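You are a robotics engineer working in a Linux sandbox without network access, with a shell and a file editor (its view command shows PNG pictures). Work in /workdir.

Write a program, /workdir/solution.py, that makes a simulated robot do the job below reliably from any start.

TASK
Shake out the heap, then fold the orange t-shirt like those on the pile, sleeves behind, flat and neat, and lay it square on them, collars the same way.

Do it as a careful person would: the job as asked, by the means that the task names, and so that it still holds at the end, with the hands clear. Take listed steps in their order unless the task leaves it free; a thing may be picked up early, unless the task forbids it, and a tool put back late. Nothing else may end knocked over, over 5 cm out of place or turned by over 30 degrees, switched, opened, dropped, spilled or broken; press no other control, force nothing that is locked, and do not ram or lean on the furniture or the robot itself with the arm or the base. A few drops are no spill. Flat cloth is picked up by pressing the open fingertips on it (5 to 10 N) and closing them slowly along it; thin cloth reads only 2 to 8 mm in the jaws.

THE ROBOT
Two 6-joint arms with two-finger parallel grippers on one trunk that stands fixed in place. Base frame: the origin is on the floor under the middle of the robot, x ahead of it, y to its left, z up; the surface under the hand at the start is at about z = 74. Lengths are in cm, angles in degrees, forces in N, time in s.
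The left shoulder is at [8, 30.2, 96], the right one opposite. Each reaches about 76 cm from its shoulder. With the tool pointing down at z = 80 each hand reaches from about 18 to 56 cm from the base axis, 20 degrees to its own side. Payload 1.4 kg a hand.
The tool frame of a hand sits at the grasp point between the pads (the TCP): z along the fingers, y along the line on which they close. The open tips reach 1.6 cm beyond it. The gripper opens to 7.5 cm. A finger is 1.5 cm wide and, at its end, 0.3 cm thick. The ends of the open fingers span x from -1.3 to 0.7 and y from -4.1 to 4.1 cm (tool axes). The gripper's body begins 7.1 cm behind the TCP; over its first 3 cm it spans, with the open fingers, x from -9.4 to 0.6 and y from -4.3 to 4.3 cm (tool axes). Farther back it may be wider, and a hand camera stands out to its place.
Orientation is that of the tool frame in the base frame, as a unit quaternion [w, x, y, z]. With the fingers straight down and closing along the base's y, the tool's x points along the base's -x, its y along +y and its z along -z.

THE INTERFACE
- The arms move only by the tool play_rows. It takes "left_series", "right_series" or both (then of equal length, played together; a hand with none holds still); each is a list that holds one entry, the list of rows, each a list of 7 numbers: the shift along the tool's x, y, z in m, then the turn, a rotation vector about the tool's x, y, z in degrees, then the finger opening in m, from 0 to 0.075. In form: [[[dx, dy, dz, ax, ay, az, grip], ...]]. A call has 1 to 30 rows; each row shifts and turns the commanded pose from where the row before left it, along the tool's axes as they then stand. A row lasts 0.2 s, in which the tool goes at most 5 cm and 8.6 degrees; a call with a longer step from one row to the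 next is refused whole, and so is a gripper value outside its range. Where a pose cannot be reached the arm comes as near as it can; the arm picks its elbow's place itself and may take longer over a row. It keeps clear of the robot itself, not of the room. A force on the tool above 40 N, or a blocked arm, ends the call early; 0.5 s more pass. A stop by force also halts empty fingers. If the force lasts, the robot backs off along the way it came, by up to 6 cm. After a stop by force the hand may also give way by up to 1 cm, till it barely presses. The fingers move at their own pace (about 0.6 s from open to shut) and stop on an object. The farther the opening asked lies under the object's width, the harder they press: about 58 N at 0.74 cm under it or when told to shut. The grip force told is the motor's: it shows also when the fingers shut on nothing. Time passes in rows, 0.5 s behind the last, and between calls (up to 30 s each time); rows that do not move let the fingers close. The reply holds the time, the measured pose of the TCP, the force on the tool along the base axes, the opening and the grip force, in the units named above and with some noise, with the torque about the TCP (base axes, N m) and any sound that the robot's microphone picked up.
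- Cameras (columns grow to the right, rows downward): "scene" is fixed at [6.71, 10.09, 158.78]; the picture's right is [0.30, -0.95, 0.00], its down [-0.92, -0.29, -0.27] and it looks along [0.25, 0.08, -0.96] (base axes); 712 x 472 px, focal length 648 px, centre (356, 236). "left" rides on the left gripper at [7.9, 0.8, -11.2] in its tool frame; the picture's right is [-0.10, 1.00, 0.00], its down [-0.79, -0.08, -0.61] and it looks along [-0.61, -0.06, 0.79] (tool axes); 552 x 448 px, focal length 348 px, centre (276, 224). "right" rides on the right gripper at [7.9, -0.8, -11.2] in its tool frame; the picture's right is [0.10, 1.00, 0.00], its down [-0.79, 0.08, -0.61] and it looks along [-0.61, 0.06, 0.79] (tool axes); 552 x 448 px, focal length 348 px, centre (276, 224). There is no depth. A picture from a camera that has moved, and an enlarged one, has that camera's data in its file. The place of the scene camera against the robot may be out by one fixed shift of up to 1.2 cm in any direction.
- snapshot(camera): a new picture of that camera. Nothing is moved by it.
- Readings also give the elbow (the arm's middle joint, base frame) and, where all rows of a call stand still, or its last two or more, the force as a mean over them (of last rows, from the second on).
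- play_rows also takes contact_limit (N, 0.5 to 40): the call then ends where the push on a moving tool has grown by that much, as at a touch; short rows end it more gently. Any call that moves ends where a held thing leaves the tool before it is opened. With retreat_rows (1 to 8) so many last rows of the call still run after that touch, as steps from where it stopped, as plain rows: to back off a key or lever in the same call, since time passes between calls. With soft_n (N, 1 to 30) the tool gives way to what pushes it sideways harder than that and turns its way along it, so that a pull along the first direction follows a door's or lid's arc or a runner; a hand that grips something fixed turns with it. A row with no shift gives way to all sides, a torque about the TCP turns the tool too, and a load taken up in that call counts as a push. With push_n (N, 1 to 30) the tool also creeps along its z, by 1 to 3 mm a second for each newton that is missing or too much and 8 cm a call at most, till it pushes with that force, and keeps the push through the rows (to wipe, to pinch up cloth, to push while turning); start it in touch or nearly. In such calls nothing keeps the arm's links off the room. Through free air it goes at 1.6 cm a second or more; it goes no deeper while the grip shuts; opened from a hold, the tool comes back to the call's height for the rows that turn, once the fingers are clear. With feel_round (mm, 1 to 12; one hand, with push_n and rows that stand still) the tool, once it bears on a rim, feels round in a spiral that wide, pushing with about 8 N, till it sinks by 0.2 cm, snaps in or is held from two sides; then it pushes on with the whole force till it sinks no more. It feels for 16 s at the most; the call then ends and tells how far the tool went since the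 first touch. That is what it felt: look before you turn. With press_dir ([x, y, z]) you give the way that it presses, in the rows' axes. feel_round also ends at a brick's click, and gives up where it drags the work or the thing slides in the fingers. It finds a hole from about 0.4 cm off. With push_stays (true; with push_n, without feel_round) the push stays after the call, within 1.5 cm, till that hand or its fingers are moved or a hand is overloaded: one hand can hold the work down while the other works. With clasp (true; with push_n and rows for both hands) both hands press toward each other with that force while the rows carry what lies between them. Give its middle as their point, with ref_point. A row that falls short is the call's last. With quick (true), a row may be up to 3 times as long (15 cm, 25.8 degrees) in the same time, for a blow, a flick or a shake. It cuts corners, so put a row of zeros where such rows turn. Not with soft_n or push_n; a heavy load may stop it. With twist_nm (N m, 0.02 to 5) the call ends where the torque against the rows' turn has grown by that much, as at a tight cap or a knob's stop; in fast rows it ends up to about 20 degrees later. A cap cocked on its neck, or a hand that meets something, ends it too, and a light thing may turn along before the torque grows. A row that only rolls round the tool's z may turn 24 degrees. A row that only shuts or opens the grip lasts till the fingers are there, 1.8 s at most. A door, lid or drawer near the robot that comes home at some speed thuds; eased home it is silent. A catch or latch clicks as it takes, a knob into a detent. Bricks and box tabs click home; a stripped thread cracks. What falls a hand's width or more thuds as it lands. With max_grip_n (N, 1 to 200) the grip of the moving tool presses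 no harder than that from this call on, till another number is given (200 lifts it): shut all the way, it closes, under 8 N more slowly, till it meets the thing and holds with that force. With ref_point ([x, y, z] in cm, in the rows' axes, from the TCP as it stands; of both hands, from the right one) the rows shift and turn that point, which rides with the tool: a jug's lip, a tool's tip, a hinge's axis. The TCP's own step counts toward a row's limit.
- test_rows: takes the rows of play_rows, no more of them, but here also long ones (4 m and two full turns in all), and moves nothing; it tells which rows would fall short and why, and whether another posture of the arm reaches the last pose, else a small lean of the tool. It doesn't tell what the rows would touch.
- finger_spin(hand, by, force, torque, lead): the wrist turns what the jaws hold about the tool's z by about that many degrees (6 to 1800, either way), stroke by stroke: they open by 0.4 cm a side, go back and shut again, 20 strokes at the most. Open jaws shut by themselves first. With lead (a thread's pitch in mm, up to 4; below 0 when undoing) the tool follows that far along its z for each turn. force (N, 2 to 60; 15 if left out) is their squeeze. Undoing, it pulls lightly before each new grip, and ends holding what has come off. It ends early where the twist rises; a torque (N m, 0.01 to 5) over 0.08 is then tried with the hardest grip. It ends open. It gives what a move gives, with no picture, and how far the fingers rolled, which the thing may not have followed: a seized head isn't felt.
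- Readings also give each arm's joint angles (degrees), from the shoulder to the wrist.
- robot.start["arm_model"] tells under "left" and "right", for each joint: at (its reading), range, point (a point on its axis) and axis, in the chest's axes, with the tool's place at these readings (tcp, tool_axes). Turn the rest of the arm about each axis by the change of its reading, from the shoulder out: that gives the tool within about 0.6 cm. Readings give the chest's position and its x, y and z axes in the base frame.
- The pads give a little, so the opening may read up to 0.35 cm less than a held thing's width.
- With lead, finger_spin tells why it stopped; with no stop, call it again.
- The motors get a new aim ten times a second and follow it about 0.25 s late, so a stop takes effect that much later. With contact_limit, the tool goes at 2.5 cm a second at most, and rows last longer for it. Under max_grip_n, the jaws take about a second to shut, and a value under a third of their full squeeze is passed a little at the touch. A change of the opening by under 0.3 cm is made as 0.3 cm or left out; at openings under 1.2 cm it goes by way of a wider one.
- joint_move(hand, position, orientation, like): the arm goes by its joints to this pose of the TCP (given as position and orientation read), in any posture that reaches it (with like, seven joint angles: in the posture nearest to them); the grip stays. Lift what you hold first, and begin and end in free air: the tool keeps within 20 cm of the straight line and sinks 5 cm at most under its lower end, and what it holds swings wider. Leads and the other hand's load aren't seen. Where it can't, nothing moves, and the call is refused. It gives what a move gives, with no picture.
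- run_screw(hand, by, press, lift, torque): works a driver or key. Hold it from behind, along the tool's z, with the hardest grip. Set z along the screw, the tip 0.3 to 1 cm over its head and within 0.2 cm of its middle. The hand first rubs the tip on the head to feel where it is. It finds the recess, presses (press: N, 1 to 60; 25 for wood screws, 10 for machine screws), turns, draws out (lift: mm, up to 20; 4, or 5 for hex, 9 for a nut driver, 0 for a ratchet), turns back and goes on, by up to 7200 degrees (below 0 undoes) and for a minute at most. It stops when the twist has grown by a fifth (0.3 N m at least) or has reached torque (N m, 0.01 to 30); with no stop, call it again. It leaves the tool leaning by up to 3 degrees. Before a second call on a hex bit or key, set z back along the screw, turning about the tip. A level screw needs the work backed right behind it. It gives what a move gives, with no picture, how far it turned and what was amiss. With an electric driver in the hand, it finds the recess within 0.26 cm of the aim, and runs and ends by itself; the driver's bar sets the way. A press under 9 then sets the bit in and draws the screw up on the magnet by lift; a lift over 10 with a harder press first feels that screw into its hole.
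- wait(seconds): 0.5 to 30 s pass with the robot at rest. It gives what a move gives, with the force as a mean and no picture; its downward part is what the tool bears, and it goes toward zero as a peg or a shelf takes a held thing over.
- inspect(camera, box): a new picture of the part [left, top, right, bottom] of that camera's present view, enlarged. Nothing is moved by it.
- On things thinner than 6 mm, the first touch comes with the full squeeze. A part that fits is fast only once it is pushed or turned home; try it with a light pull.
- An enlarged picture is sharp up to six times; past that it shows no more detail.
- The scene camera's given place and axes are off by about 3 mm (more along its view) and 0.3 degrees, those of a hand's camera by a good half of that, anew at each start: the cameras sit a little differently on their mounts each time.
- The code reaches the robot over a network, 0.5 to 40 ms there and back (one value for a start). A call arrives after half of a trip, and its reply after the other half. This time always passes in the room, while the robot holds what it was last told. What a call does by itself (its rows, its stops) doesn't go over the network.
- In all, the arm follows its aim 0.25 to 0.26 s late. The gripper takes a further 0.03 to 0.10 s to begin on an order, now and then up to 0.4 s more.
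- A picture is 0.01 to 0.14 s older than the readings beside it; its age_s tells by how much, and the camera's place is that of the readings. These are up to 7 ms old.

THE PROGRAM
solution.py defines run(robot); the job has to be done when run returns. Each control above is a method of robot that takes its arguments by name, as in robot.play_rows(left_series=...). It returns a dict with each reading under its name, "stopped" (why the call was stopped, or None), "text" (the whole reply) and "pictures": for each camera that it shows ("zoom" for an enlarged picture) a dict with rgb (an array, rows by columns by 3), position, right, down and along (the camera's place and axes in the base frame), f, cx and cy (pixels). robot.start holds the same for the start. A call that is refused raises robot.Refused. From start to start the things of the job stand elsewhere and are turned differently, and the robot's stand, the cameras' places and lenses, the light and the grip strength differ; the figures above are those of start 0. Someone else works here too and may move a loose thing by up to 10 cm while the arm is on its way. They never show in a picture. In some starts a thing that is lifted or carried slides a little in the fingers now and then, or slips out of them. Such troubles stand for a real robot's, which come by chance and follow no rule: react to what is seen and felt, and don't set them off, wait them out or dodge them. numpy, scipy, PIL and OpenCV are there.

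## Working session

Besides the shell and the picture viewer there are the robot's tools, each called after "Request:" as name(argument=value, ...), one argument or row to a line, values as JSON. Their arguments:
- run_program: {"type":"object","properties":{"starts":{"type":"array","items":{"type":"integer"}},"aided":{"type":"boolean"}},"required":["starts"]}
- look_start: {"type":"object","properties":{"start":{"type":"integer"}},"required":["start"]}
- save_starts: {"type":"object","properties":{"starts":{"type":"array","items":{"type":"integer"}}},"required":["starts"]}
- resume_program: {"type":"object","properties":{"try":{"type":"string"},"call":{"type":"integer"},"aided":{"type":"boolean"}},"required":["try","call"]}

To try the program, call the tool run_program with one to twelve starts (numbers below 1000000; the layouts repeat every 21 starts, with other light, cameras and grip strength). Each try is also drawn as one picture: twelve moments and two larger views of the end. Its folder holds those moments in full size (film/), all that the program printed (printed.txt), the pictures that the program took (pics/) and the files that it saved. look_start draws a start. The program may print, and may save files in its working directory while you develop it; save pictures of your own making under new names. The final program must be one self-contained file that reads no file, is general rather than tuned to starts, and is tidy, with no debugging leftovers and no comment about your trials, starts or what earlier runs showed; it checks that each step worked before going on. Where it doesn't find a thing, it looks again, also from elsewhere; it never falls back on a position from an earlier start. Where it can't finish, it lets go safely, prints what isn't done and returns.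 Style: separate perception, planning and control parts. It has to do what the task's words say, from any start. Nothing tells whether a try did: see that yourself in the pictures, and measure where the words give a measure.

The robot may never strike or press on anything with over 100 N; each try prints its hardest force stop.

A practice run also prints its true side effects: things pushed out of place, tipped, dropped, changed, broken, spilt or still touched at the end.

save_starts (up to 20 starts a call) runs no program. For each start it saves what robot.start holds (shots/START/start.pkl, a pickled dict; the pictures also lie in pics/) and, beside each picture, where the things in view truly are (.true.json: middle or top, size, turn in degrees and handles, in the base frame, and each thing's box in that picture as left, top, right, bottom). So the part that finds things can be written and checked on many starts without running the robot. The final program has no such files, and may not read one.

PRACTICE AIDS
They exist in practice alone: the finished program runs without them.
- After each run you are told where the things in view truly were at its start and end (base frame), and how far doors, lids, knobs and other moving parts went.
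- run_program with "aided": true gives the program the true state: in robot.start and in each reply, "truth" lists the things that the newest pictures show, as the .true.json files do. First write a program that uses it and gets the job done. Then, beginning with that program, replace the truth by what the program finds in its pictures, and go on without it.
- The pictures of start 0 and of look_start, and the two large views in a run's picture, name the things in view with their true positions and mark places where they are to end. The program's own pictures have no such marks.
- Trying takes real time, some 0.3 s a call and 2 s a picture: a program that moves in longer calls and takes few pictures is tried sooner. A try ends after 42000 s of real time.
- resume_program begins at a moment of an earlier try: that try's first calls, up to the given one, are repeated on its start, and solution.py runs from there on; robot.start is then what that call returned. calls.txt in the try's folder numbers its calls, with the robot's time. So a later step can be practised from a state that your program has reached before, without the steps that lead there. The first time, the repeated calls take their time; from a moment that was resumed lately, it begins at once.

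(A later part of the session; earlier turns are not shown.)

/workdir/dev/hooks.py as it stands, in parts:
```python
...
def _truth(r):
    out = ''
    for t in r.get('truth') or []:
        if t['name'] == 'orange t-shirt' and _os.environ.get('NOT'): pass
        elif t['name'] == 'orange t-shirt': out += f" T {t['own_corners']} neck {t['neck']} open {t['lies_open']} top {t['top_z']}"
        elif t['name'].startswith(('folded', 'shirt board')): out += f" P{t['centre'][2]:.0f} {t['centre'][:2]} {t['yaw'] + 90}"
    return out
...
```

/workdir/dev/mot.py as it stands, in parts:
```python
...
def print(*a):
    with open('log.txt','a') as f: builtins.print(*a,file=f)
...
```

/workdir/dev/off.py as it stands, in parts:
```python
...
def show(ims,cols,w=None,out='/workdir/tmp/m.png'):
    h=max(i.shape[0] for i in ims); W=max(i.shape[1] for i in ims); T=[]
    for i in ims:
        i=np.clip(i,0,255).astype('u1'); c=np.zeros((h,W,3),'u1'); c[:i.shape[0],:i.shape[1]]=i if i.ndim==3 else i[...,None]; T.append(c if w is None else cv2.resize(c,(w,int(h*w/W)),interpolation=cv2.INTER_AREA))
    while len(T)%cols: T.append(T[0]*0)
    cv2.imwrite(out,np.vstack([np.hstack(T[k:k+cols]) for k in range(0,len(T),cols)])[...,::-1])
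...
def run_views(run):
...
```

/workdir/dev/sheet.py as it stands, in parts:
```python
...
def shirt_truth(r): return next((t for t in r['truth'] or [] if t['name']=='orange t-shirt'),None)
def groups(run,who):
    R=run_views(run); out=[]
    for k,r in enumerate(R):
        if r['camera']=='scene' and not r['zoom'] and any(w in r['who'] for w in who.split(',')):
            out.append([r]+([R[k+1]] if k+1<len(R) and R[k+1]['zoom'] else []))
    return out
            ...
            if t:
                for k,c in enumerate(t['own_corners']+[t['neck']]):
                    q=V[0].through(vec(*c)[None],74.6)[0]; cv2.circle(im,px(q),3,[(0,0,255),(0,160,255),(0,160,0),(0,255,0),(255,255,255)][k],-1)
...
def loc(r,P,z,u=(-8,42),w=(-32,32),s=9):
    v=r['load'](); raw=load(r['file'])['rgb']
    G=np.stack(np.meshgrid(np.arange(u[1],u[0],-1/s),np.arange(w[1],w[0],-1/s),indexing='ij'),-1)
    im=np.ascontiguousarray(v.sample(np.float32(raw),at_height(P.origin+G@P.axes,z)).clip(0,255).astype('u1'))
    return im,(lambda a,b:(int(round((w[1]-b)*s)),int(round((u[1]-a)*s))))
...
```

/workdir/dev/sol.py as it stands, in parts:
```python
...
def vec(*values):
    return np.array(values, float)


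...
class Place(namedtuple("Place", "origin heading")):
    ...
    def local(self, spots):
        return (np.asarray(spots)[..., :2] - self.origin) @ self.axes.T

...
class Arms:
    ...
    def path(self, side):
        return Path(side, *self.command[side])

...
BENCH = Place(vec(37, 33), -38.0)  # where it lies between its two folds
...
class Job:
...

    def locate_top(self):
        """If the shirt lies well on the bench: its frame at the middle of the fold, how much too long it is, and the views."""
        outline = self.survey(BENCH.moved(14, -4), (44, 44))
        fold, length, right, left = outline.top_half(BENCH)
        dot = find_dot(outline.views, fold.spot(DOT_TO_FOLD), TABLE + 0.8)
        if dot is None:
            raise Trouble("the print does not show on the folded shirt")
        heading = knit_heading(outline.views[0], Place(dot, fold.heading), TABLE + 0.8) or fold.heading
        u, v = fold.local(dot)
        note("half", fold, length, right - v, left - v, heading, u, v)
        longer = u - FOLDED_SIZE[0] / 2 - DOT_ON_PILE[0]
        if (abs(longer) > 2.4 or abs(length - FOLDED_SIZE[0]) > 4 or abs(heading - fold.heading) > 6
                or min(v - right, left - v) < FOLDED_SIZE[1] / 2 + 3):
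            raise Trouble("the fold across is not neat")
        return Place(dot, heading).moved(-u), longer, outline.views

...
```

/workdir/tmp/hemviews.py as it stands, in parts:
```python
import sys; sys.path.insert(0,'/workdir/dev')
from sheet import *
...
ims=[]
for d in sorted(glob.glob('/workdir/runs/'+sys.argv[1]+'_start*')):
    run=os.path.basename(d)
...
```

View /workdir/tmp/m.png

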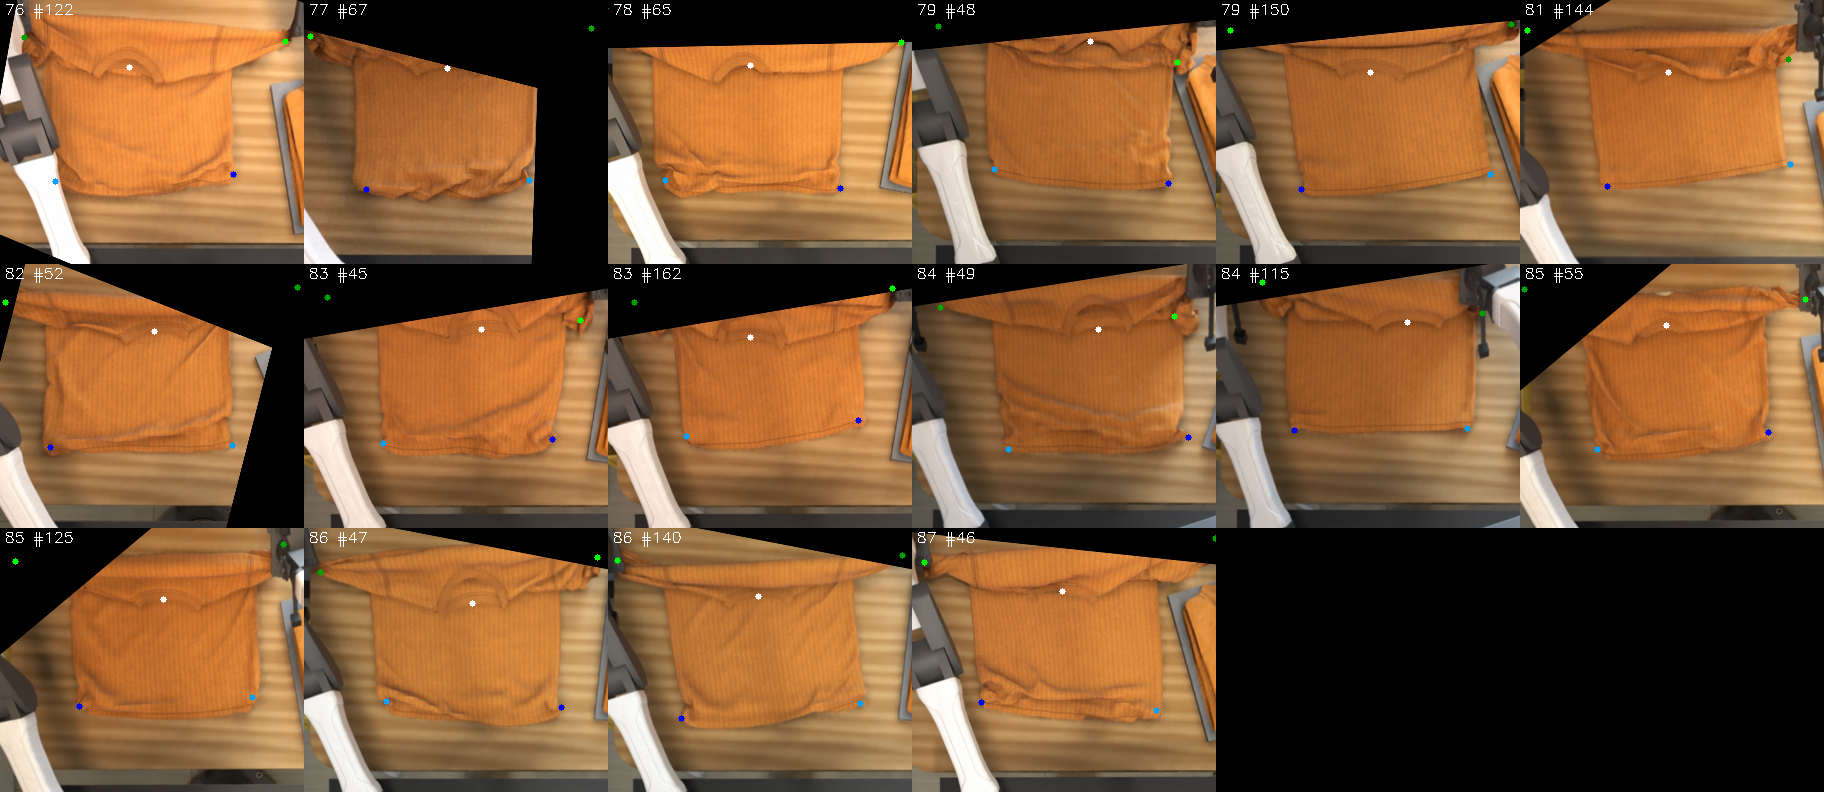

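```bash
cd /workdir && rm -f tmp/m.png; cd dev; python3 sheet.py 'survey<spread' 042_start76 042_start77 042_start78 042_start79 042_start81 042_start82 042_start83 042_start84 042_start85 042_start86 042_start87
```

```text
(no output)
```

View /workdir/tmp/m.png

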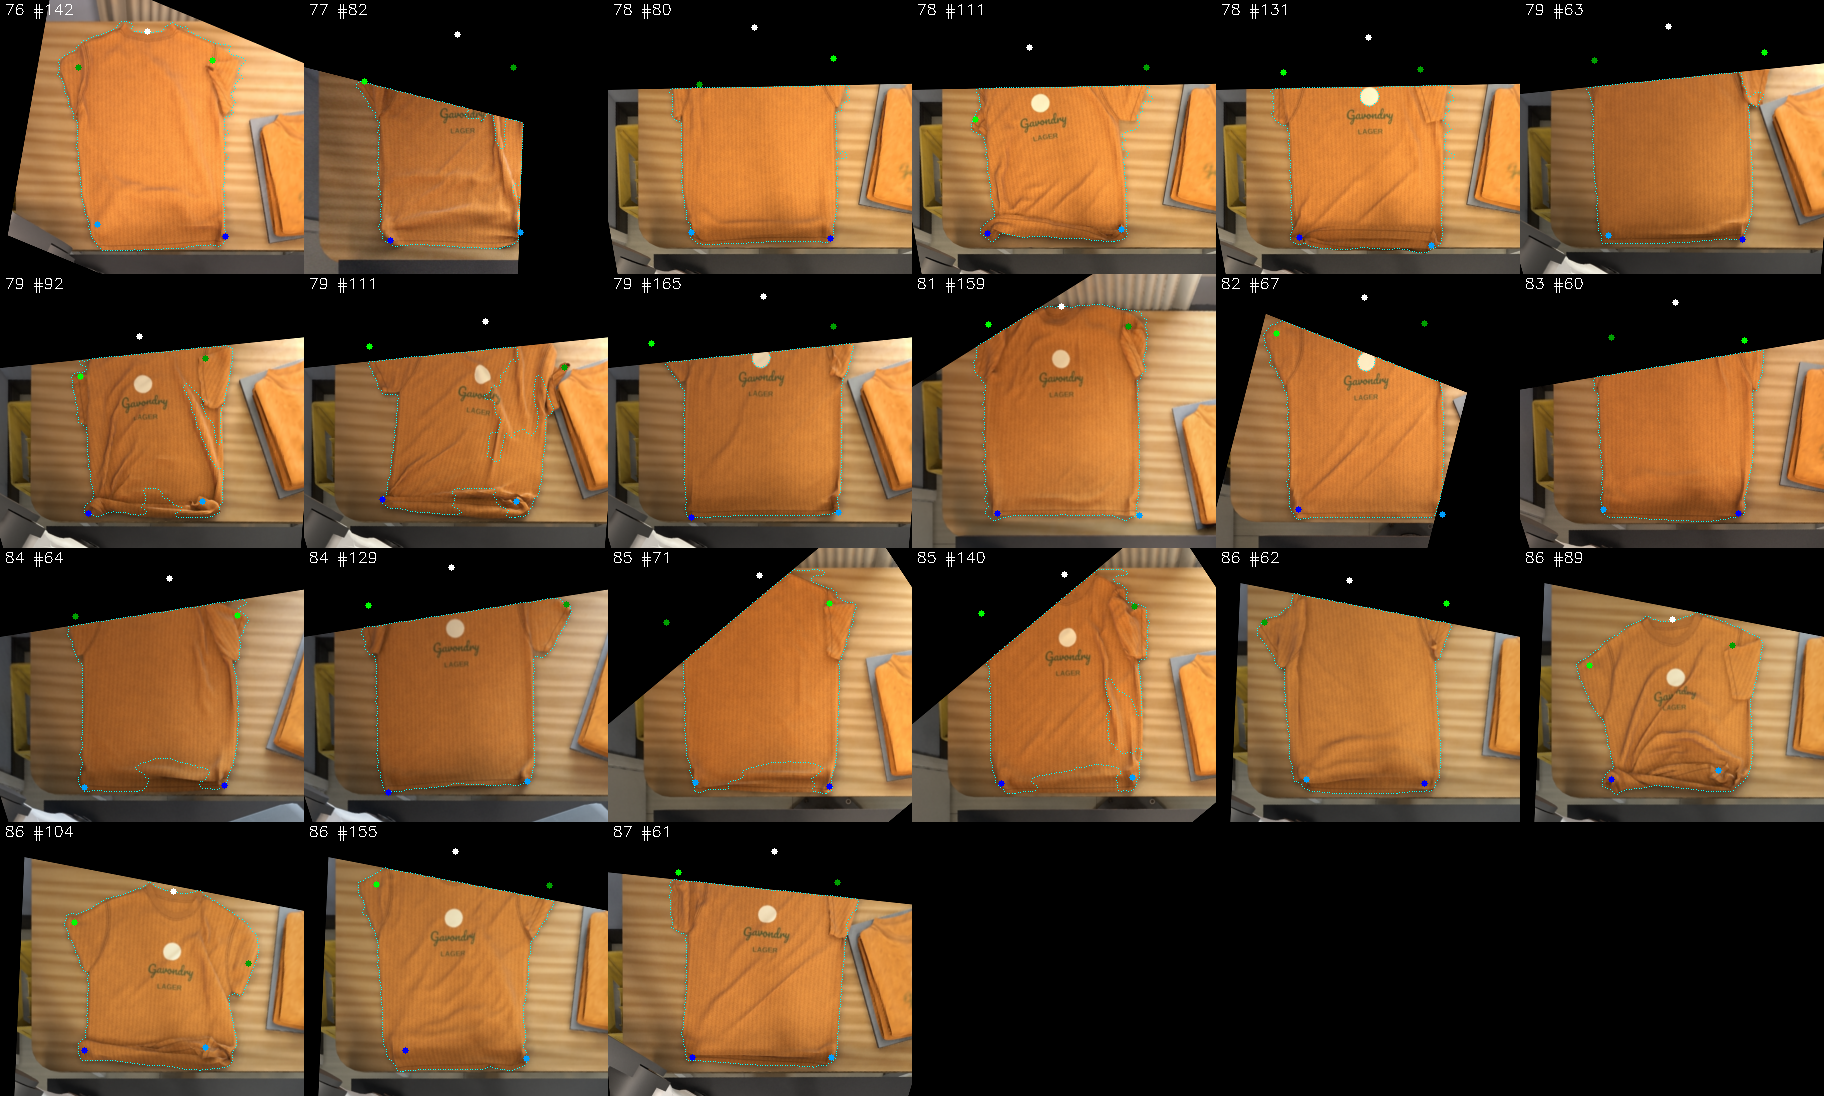

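```bash
cd /workdir && cat > tmp/bench.py <<'E'
import sys; sys.path.insert(0,'/workdir/dev')
from sheet import *
import glob,os
ims=[]
for d in sorted(glob.glob('/workdir/runs/'+sys.argv[1]+'_start*')):
    run=os.path.basename(d)
    try: G=groups(run,'locate_top')
    except Exception as e: continue
    for g in G[:1]:
        r=g[0]; im,px=loc(r,BENCH,74.8,(-8,44),(-40,40),6); t=shirt_truth(r); v=r['load']()
        print(run,[np.round(BENCH.local(vec(*c)),1).tolist()+[c[2]] for c in t['own_corners']+[t['neck']]],t['top_z'],t['lies_open'])
        for i,c in enumerate(t['own_corners']+[t['neck']]):
            cv2.circle(im,px(*BENCH.local(vec(*c))),4,[(0,0,255),(0,160,255),(0,160,0),(0,255,0),(255,255,255)][i],-1)
        cv2.putText(im,run.split('start')[1]+' #%d'%r['call'],(4,14),0,.5,(255,255,255),1); ims.append(im)
show(ims,3)
E
rm -f tmp/m.png; python3 tmp/bench.py 042; grep -h -A8 "fold_across" runs/042_start84/log.txt | cut -c1-260 | head -30
```

```text
042_start77 [[29.3, 21.8, 74.2], [25.0, -22.2, 74.2], [19.2, -19.0, 76.5], [17.7, 21.3, 74.5], [30.7, -0.4, 74.4]] 79.3 0.47
042_start78 [[26.7, 24.2, 75.3], [27.0, -20.0, 74.2], [13.9, -26.3, 74.1], [17.6, 25.8, 74.1], [29.0, 0.2, 75.8]] 77.7 0.49
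042_start79 [[28.6, 21.9, 75.3], [28.3, -24.2, 74.2], [21.6, -23.6, 75.8], [20.2, 24.9, 74.1], [32.1, -1.6, 74.2]] 77.1 0.5
042_start81 [[23.7, 22.7, 75.3], [24.3, -22.4, 74.1], [21.6, -21.5, 75.6], [18.8, 24.5, 75.0], [32.6, -2.6, 74.2]] 78.1 0.49
042_start82 [[29.0, 20.5, 74.3], [25.8, -21.1, 74.1], [23.2, -28.2, 74.1], [21.4, 26.5, 74.1], [32.6, 0.6, 74.2]] 76.1 0.51
042_start84 [[23.6, 19.1, 74.5], [24.1, -21.6, 74.2], [16.1, -23.4, 74.1], [21.1, 25.4, 74.3], [32.0, -0.0, 74.2]] 78.0 0.5
042_start86 [[24.9, 21.9, 74.1], [22.5, -21.9, 74.2], [18.4, -27.6, 74.3], [23.1, 25.3, 74.1], [33.9, -0.5, 74.2]] 77.8 0.51
042_start87 [[27.2, 20.7, 74.2], [23.2, -20.2, 74.2], [21.5, -20.0, 76.8], [20.8, 29.4, 74.1], [33.0, -0.6, 74.2]] 77.1 0.5
#137 [press_and_close<pinch<fold_across] 37s t=233.6 | l [54.9 37.9 75.7] e[2.5 0.1 3.3] 6d F[-2  0  8] g0.24 | r [55.3 -5.7 75.6] e[2.1 1.5 4.6] 7d F[ 1  1 11] g0.17
   ridge Ridge(half=np.float64(21.369747792532873), twists=(np.float64(93.0753297587894), np.float64(90.31936847557989)))
#138 [carry<fold_across<_fold_across] 47s t=236.1 | l [ 57.   37.3 102.2] e[ 0.3 -0.1 -1.7] 2d F[ 0 -2 -3] g0.24 | r [ 57.1  -4.5 101.3] e[-0.1  0.3 -2.3] 3d F[ 0  0 -2] g0.17
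#139 [carry<fold_across<_fold_across] 31s t=238.2 | l [ 68.1  34.6 114.4] e[-0.7  0.8 -0.5] 3d F[-8 -2 -3] g0.24 | r [ 45.1  -0.7 115. ] e[ 1.2 -0.3 -0.4] 2d F[6 4 5] g0.17
#140 [carry<fold_across<_fold_across] 29s t=239.9 | l [ 74.9  30.1 109.6] e[-0.6 -0.6 -1.2] 4d F[-10  -1  -4] g0.24 | r [ 48.   -5.3 112.7] e[-0.2  0.7  1.1] 2d F[0 2 2] g0.17
#141 [carry<fold_across<_fold_across] 59s t=243.6 | l [48.8 51.6 77.2] e[-0.9 -0.4  0.1] 3d F[3 3 0] g0.21 | r [22.3 15.5 78.5] e[ 0.2 -0.   1.2] 3d F[1 0 2] g0.17
#142 [let_go<fold_across<_fold_across] 25s t=244.9 | l [49.9 52.  83.3] e[ 0.2  0.1 -1.2] 1d F[ 1  0 -2] g3.01 | r [21.8 15.6 83.2] e[-0.2  0.1 -1.4] 1d F[ 0  0 -2] g2.97
#143 [travel<park<survey] 2s t=247.8 | l [ 19.   53.2 100.1] e[0.8 0.2 0.1] 2d F[3 4 2] g4.51 | r [ 18.1 -53.4 100.8] e[-0.1 -0.4  0.8] 2d F[ 1 -4  2] g4.48
#144 see scene T [[67.4, 33.5, 74.5], [42.7, 1.1, 74.2], [35.3, 4.6, 74.1], [69.3, 40.0, 74.3]] neck [62.2, 13.3, 74.2] open 0.5 top 78.0 P78 [47.3, -39.5] -17.0 P76 [46.9, -38.7] -19.0 P74 [47.2, -39.2] -18.0
   top (35.2,34.4,-38.8) 0.24 -23.1 24.8 [31.5 31.9 32.5 33.4 34.  36.2 36.  34.7 34.2 34.  34.4 34.2 34.7 35.6 34.7 33.4 32.8 35.  31.9]
   dot 1.1 [46.6 24.8 74.8]
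   knit -38.33 9.16
   half (35.2,34.4,-38.8) 36.16 -22.78 25.12 -38.33 14.6 -0.32
#145 see scene
#146 [travel<look_at<fit_pile] 4s t=250.7 | r [ 41.  -52.4 109.2] e[-0.5  0.2  0.2] 1d F[-5  2 -4] g0.0
```

View /workdir/tmp/m.png

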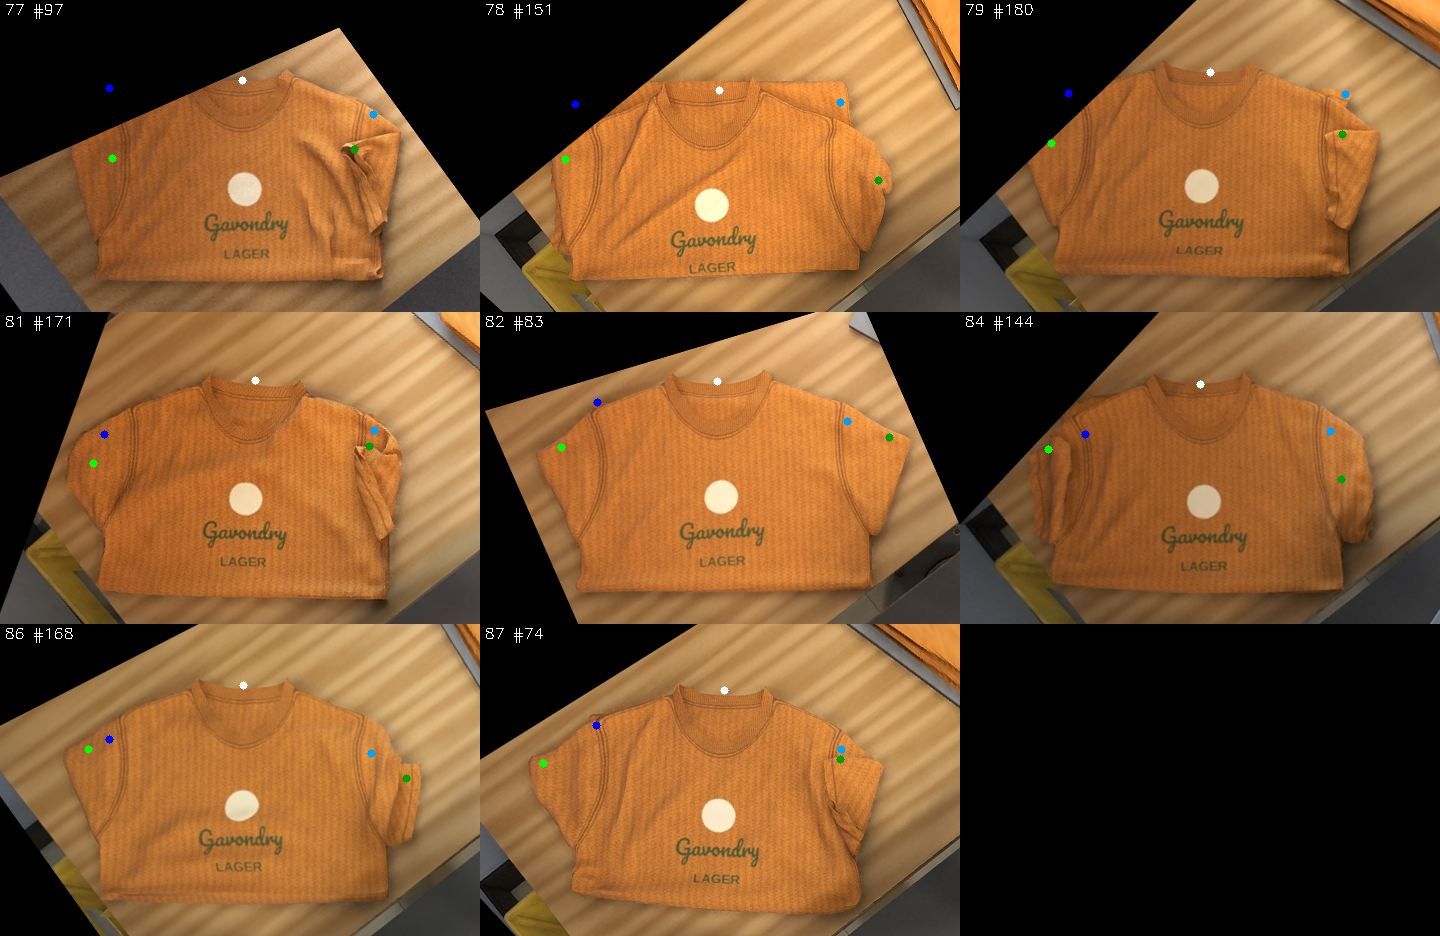

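```bash
cd /workdir && for s in 79 81 82 84 86 87; do echo "== $s"; grep -B6 -A9 "press_and_close<pinch<take_side_line" runs/042_start$s/log.txt | grep -E "hover [lr]|press_and|ridge|carry" | cut -c1-230; done
```

```text
== 79
   hover l [28.5 21.6] c51 yaw -56 lean 8 shift [-0.4  0.1]
   hover r [49.4  4.9] c51 yaw -26 lean 38 shift [ 1.4 -0.1]
#225 [press_and_close<pinch<take_side_line] 185s t=373.9 | l [29.  22.8 76.1] e[ 2.9 -0.   1.2] 6d F[-1  1 18] g0.26 | r [46.9  4.9 76. ] e[2.4 1.3 4.7] 7d F[-4 -6 10] g0.67
   ridge Ridge(half=np.float64(12.91969361775455), twists=(np.float64(-106.65249185201671), np.float64(-86.2886089541405)))
#226 [carry<take_side_line<lay_on_pile] 71s t=378.3 | l [ 31.1  25.8 122.5] e[-0.5 -0.2 -1. ] 2d F[ 0  2 -3] g0.26 | r [ 51.4   9.4 119.2] e[ 0.1  0.3 -3.7] 6d F[-1 -2 -4] g0.42
#227 [carry<lay_on_pile<fold] 60s t=382.4 | l [ 42.7  -4.7 126. ] e[ 0.5  0.2 -0.9] 2d F[ 4 -1  3] g0.26 | r [ 64.7 -17.8 125. ] e[-0.3  0.  -1.4] 3d F[-9  0 -5] g0.42
#228 [carry<lay_on_pile<fold] 25s t=384.4 | l [ 37.6 -12.6 125.3] e[ 0.8 -0.4 -1.6] 2d F[ 2 -1  0] g0.26 | r [ 62.6 -26.2 126. ] e[-0.2  0.5 -0.5] 2d F[-8  2 -6] g0.42
#229 [carry<lay_on_pile<fold] 82s t=391.0 | l [ 34.  -21.   86.5] e[ 0.7 -0.4  0.7] 2d F[-3  9 -1] g0.26 | r [ 59.7 -33.7  85.9] e[-0.3  0.6  0.3] 2d F[-12   6   0] g0.38
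#230 [carry<lay_on_pile<fold] 15s t=392.1 | l [ 33.2 -23.1  83.1] e[1.1 0.2 1.2] 2d F[-1  4  2] g0.26 | r [ 58.5 -35.7  82.5] e[-0.4  1.2  0.6] 2d F[-10   5   0] g0.38
== 81
   hover l [26.4 22.3] c51 yaw -46 lean 0 shift [-1.   0.8]
   hover r [45.1  7. ] c51 yaw -62 lean 15 shift [-0.1  1.5]
#215 [press_and_close<pinch<take_side_line] 176s t=321.0 | l [26.6 21.9 75.9] e[ 0.7 -0.2  0.9] 1d F[ 0  1 12] g0.41 | r [44.1  5.  75.7] e[0.9 2.3 4. ] 5d F[-1  2 10] g0.63
   ridge Ridge(half=np.float64(12.028259608126252), twists=(np.float64(-87.14202609447909), np.float64(-113.6817749152057)))
#216 [carry<take_side_line<lay_on_pile] 76s t=325.2 | l [ 29.   26.6 122.4] e[-0.2 -0.3 -1. ] 3d F[ 1  1 -5] g0.37 | r [ 47.8  11.3 120.3] e[ 0.   0.6 -2.7] 4d F[-1  1 -2] g0.33
#217 [carry<lay_on_pile<fold] 58s t=329.3 | l [ 37.6  -4.2 125.3] e[ 0.9  0.2 -1.6] 3d F[ 5 -1  4] g0.33 | r [ 54.7 -21.1 127. ] e[-0.1  0.5 -0.1] 1d F[-7  2 -8] g0.33
#218 [carry<lay_on_pile<fold] 26s t=331.2 | l [ 31.4 -11.1 125.5] e[ 1.6 -0.6 -1.5] 2d F[ 2 -1 -5] g0.33 | r [ 50.2 -27.9 126.8] e[-0.3  1.6 -0.4] 4d F[3 1 5] g0.33
#219 [carry<lay_on_pile<fold] 90s t=337.7 | l [ 23.7 -20.9  83. ] e[ 0.9 -0.5  0.9] 2d F[-1  9  0] g0.33 | r [ 42.8 -37.7  82.4] e[-1.5  0.7  0.4] 5d F[0 1 1] g0.33
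== 82
   hover l [27.9 21.4] c53 yaw -46 lean 8 shift [-0.6  1.1]
   hover r [49.4  5.4] c53 yaw -26 lean 38 shift [-0.1  0.1]
#128 [press_and_close<pinch<take_side_line] 278s t=198.1 | l [28.  21.1 76.1] e[ 1.6 -0.1  1.1] 3d F[-1  1 14] g0.64 | r [48.7  5.7 76.2] e[3.1 2.4 4.9] 9d F[ 1  3 12] g0.64
   ridge Ridge(half=np.float64(13.19349470041765), twists=(np.float64(-111.59486996136899), np.float64(-68.66205720367658)))
#129 [carry<take_side_line<lay_on_pile] 128s t=202.1 | l [ 30.5  25.7 122. ] e[-0.2 -0.4 -1.5] 3d F[ 2  2 -2] g0.35 | r [ 51.6  10.  119.9] e[ 0.1  0.6 -2.9] 5d F[ 1  1 -1] g0.6
#130 [carry<lay_on_pile<fold] 93s t=205.6 | l [ 38.9  -4.4 125.9] e[ 0.8  0.3 -1. ] 3d F[ 5 -3  6] g0.35 | r [ 60.4 -19.1 126.8] e[-0.2  0.2  0.2] 1d F[-8  1 -7] g0.6
#131 [carry<lay_on_pile<fold] 49s t=207.6 | l [ 33.7 -11.8 126. ] e[ 1.4  0.1 -1. ] 2d F[ 2  0 -4] g0.35 | r [ 56.9 -26.5 127.4] e[-1.   1.6  0.7] 4d F[-5  3 -4] g0.6
#132 [carry<lay_on_pile<fold] 197s t=214.0 | l [ 29.1 -22.8  83.4] e[ 1.9 -0.2  1.4] 3d F[ 2 -2  2] g0.35 | r [ 53.  -36.8  82.2] e[-0.6  1.2  0.2] 3d F[-9  5  0] g0.35
== 84
   hover l [27.5 21.4] c52 yaw -47 lean 0 shift [-0.8 -0.1]
   hover r [48.7  5. ] c52 yaw -16 lean 22 shift [-0.2  1. ]
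#167 [press_and_close<pinch<take_side_line] 85s t=279.3 | l [27.9 21.7 75.8] e[ 1.1 -0.3  0.9] 1d F[ 0 -1 10] g0.45 | r [47.5  4.  76. ] e[2.  1.9 4.3] 7d F[ 1  1 10] g0.24
   ridge Ridge(half=np.float64(13.483348108170127), twists=(np.float64(-88.22127312193199), np.float64(-68.49064518700152)))
#168 [carry<take_side_line<lay_on_pile] 84s t=283.5 | l [ 30.2  26.6 122.5] e[ 0.1  0.1 -0.9] 3d F[ 0 -2 -4] g0.45 | r [ 51.    9.6 120.8] e[-0.1  0.8 -2. ] 3d F[5 4 4] g0.21
#169 [carry<lay_on_pile<fold] 59s t=286.7 | l [ 44.4 -13.4 124.9] e[ 0.8  0.2 -1.3] 2d F[-2  9 -5] g0.45 | r [ 62.6 -32.8 127.2] e[-0.1  0.2  0.5] 0d F[-8  2 -6] g0.21
#170 [carry<lay_on_pile<fold] 35s t=288.7 | l [ 37.2 -19.  125.5] e[ 1.2 -0.3 -0.6] 4d F[ 1 10 -5] g0.45 | r [ 57.7 -39.2 125.8] e[ 0.1  1.5 -1. ] 4d F[-2  2 -3] g0.21
#171 [carry<lay_on_pile<fold] 132s t=295.4 | l [ 30.7 -26.8  83.6] e[ 1.7 -0.7  1.6] 5d F[-4  9  1] g0.38 | r [ 49.4 -47.7  82.5] e[-1.2  1.1  0.5] 5d F[2 1 1] g0.21
== 86
   hover l [27.8 22.4] c50 yaw -34 lean 0 shift [-0.6  0.5]
   hover r [48.4  5.2] c50 yaw -15 lean 23 shift [-0.4  0.6]
#192 [press_and_close<pinch<take_side_line] 187s t=314.2 | l [28.  22.6 75.8] e[ 1.7 -0.1  0.8] 3d F[ 0 -1 13] g0.35 | r [47.4  5.4 76. ] e[2.  2.7 4.4] 8d F[-2  0 10] g0.7
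   ridge Ridge(half=np.float64(13.169506443788151), twists=(np.float64(-95.02151856125775), np.float64(-65.75684299996094)))
#193 [carry<take_side_line<lay_on_pile] 72s t=318.0 | l [ 30.6  26.5 122.3] e[-0.3 -0.4 -1.1] 3d F[ 1  2 -2] g0.32 | r [ 50.8   9.7 119.3] e[ 0.1  0.7 -3.5] 5d F[ 0  1 -2] g0.67
#194 [carry<lay_on_pile<fold] 44s t=320.8 | l [ 42.5  -9.6 124.8] e[ 0.7  0.1 -1.7] 2d F[-3  8 -6] g0.32 | r [ 63.1 -26.  126.2] e[ 0.1 -0.2 -0.4] 1d F[-8  1 -8] g0.64
#195 [carry<lay_on_pile<fold] 111s t=327.4 | l [ 37.8 -13.7 126.7] e[ 1.1  0.1 -0.2] 4d F[ 2 -2  2] g0.29 | r [ 59.7 -31.8 125.6] e[ 0.2  1.4 -1.1] 4d F[5 0 5] g0.67
#196 [carry<lay_on_pile<fold] 19s t=329.0 | l [ 37.2 -14.3 126.5] e[ 1.  -0.  -0.5] 3d F[-3  2 -6] g0.29 | r [ 59.2 -32.6 125.7] e[ 0.1  1.5 -1. ] 5d F[5 0 4] g0.67
#197 [carry<lay_on_pile<fold] 124s t=335.6 | l [ 30.4 -24.2  83. ] e[1.2 0.  1.1] 2d F[-1  6  0] g0.26 | r [ 52.8 -42.2  82.3] e[-0.6  1.   0.3] 3d F[-10   6  -1] g0.64
== 87
   hover l [27.8 22.8] c51 yaw -63 lean 15 shift [-1.5  0.6]
   hover r [46.6  7.6] c51 yaw -22 lean 30 shift [0.1 0.4]
#146 [press_and_close<pinch<take_side_line] 111s t=233.7 | l [29.7 23.4 76.3] e[ 3.5 -0.3  1.6] 7d F[-1  0 17] g0.21 | r [45.2  6.5 75.7] e[2.2 1.2 4.2] 7d F[-2 -2 10] g0.53
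   ridge Ridge(half=np.float64(11.602343899715796), twists=(np.float64(-114.40957322583625), np.float64(-73.13811177104463)))
#147 [carry<take_side_line<lay_on_pile] 140s t=237.7 | l [ 30.6  27.2 122.3] e[-0.3  0.  -1.2] 3d F[ 1  1 -2] g0.21 | r [ 49.2  11.5 118.2] e[ 0.6 -0.2 -4.7] 7d F[ 0  1 -3] g0.48
#148 [carry<lay_on_pile<fold] 96s t=240.9 | l [ 34.4  -5.7 125.5] e[ 0.8  0.3 -1.6] 3d F[ 5 -3  4] g0.21 | r [ 55.8 -14.6 125.9] e[ 0.2 -0.4 -0.9] 3d F[-7  1 -8] g0.48
#149 [carry<lay_on_pile<fold] 49s t=242.8 | l [ 30.1 -13.5 126.5] e[ 0.7  0.8 -0.4] 2d F[ 0  5 -6] g0.21 | r [ 54.3 -22.8 126.4] e[-0.7  0.5 -0.3] 3d F[-8  4 -8] g0.48
#150 [carry<lay_on_pile<fold] 180s t=249.5 | l [ 29.2 -25.4  83. ] e[2.  0.1 1.1] 4d F[ 4 -5  2] g0.21 | r [ 52.7 -32.2  83.2] e[-0.3  1.8  1.3] 4d F[-9  4  1] g0.46
```

```bash
cd /workdir; ls dev
```

```text
__pycache__
arm.py
brief.py
chain.py
ctl.py
dry.sh
e10.py
e7.py
e9.py
flingopt.py
hooks.py
kin.py
mock.py
mont.py
mot.py
off.py
sheet.py
sol.py
t_a.py
t_all.py
t_k.py
t_pile.py
top.py
top2.py
```

```bash
cd /workdir && cat > tmp/tt.py <<'E'
import sys; sys.path.insert(0,'/workdir/dev')
from sheet import *
for run in sys.argv[1:]:
    R=run_views(run); r=[r for r in R if r['who'].startswith('tr<_check')][0]
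    print(run)
    for t in r['truth']:
        if 'shirt' in t['name']: print('  ',t)
E
python3 tmp/tt.py 042_start86 042_start87 042_start79 | cut -c1-900
```

```text
042_start86
   {'name': 'orange t-shirt', 'centre': [52.0, -23.7, 80.2], 'corners': [[56.5, -44.0, 80.0], [73.8, -19.2, 79.5], [43.9, -4.8, 81.3], [30.9, -23.4, 81.3]], 'top_z': 82.6, 'own_corners': [[65.0, -27.3, 79.4], [52.5, -36.6, 80.1], [58.7, -26.5, 80.0], [62.7, -20.2, 79.1]], 'lies_open': 0.3, 'neck': [67.9, -33.0, 79.1]}
042_start87
   {'name': 'orange t-shirt', 'centre': [47.0, -18.4, 80.3], 'corners': [[59.0, -34.1, 80.5], [65.1, -6.5, 80.4], [31.6, -4.0, 80.1], [28.3, -24.8, 79.6]], 'top_z': 84.4, 'own_corners': [[60.2, -16.4, 79.0], [56.8, -26.2, 79.4], [51.1, -37.1, 75.8], [55.2, -15.7, 79.1]], 'lies_open': 0.3, 'neck': [64.6, -19.5, 79.1]}
042_start79
   {'name': 'orange t-shirt', 'centre': [51.7, -16.7, 80.6], 'corners': [[59.4, -37.1, 81.3], [71.9, -8.8, 79.8], [42.8, -0.4, 80.4], [31.7, -20.9, 80.0]], 'top_z': 84.0, 'own_corners': [[56.6, -25.2, 79.1], [58.3, -29.7, 79.1], [59.1, -22.3, 79.7], [61.4, -17.0, 79.0]], 'lies_open': 0.3, 'neck': [67.5, -24.1, 79.3]}
```

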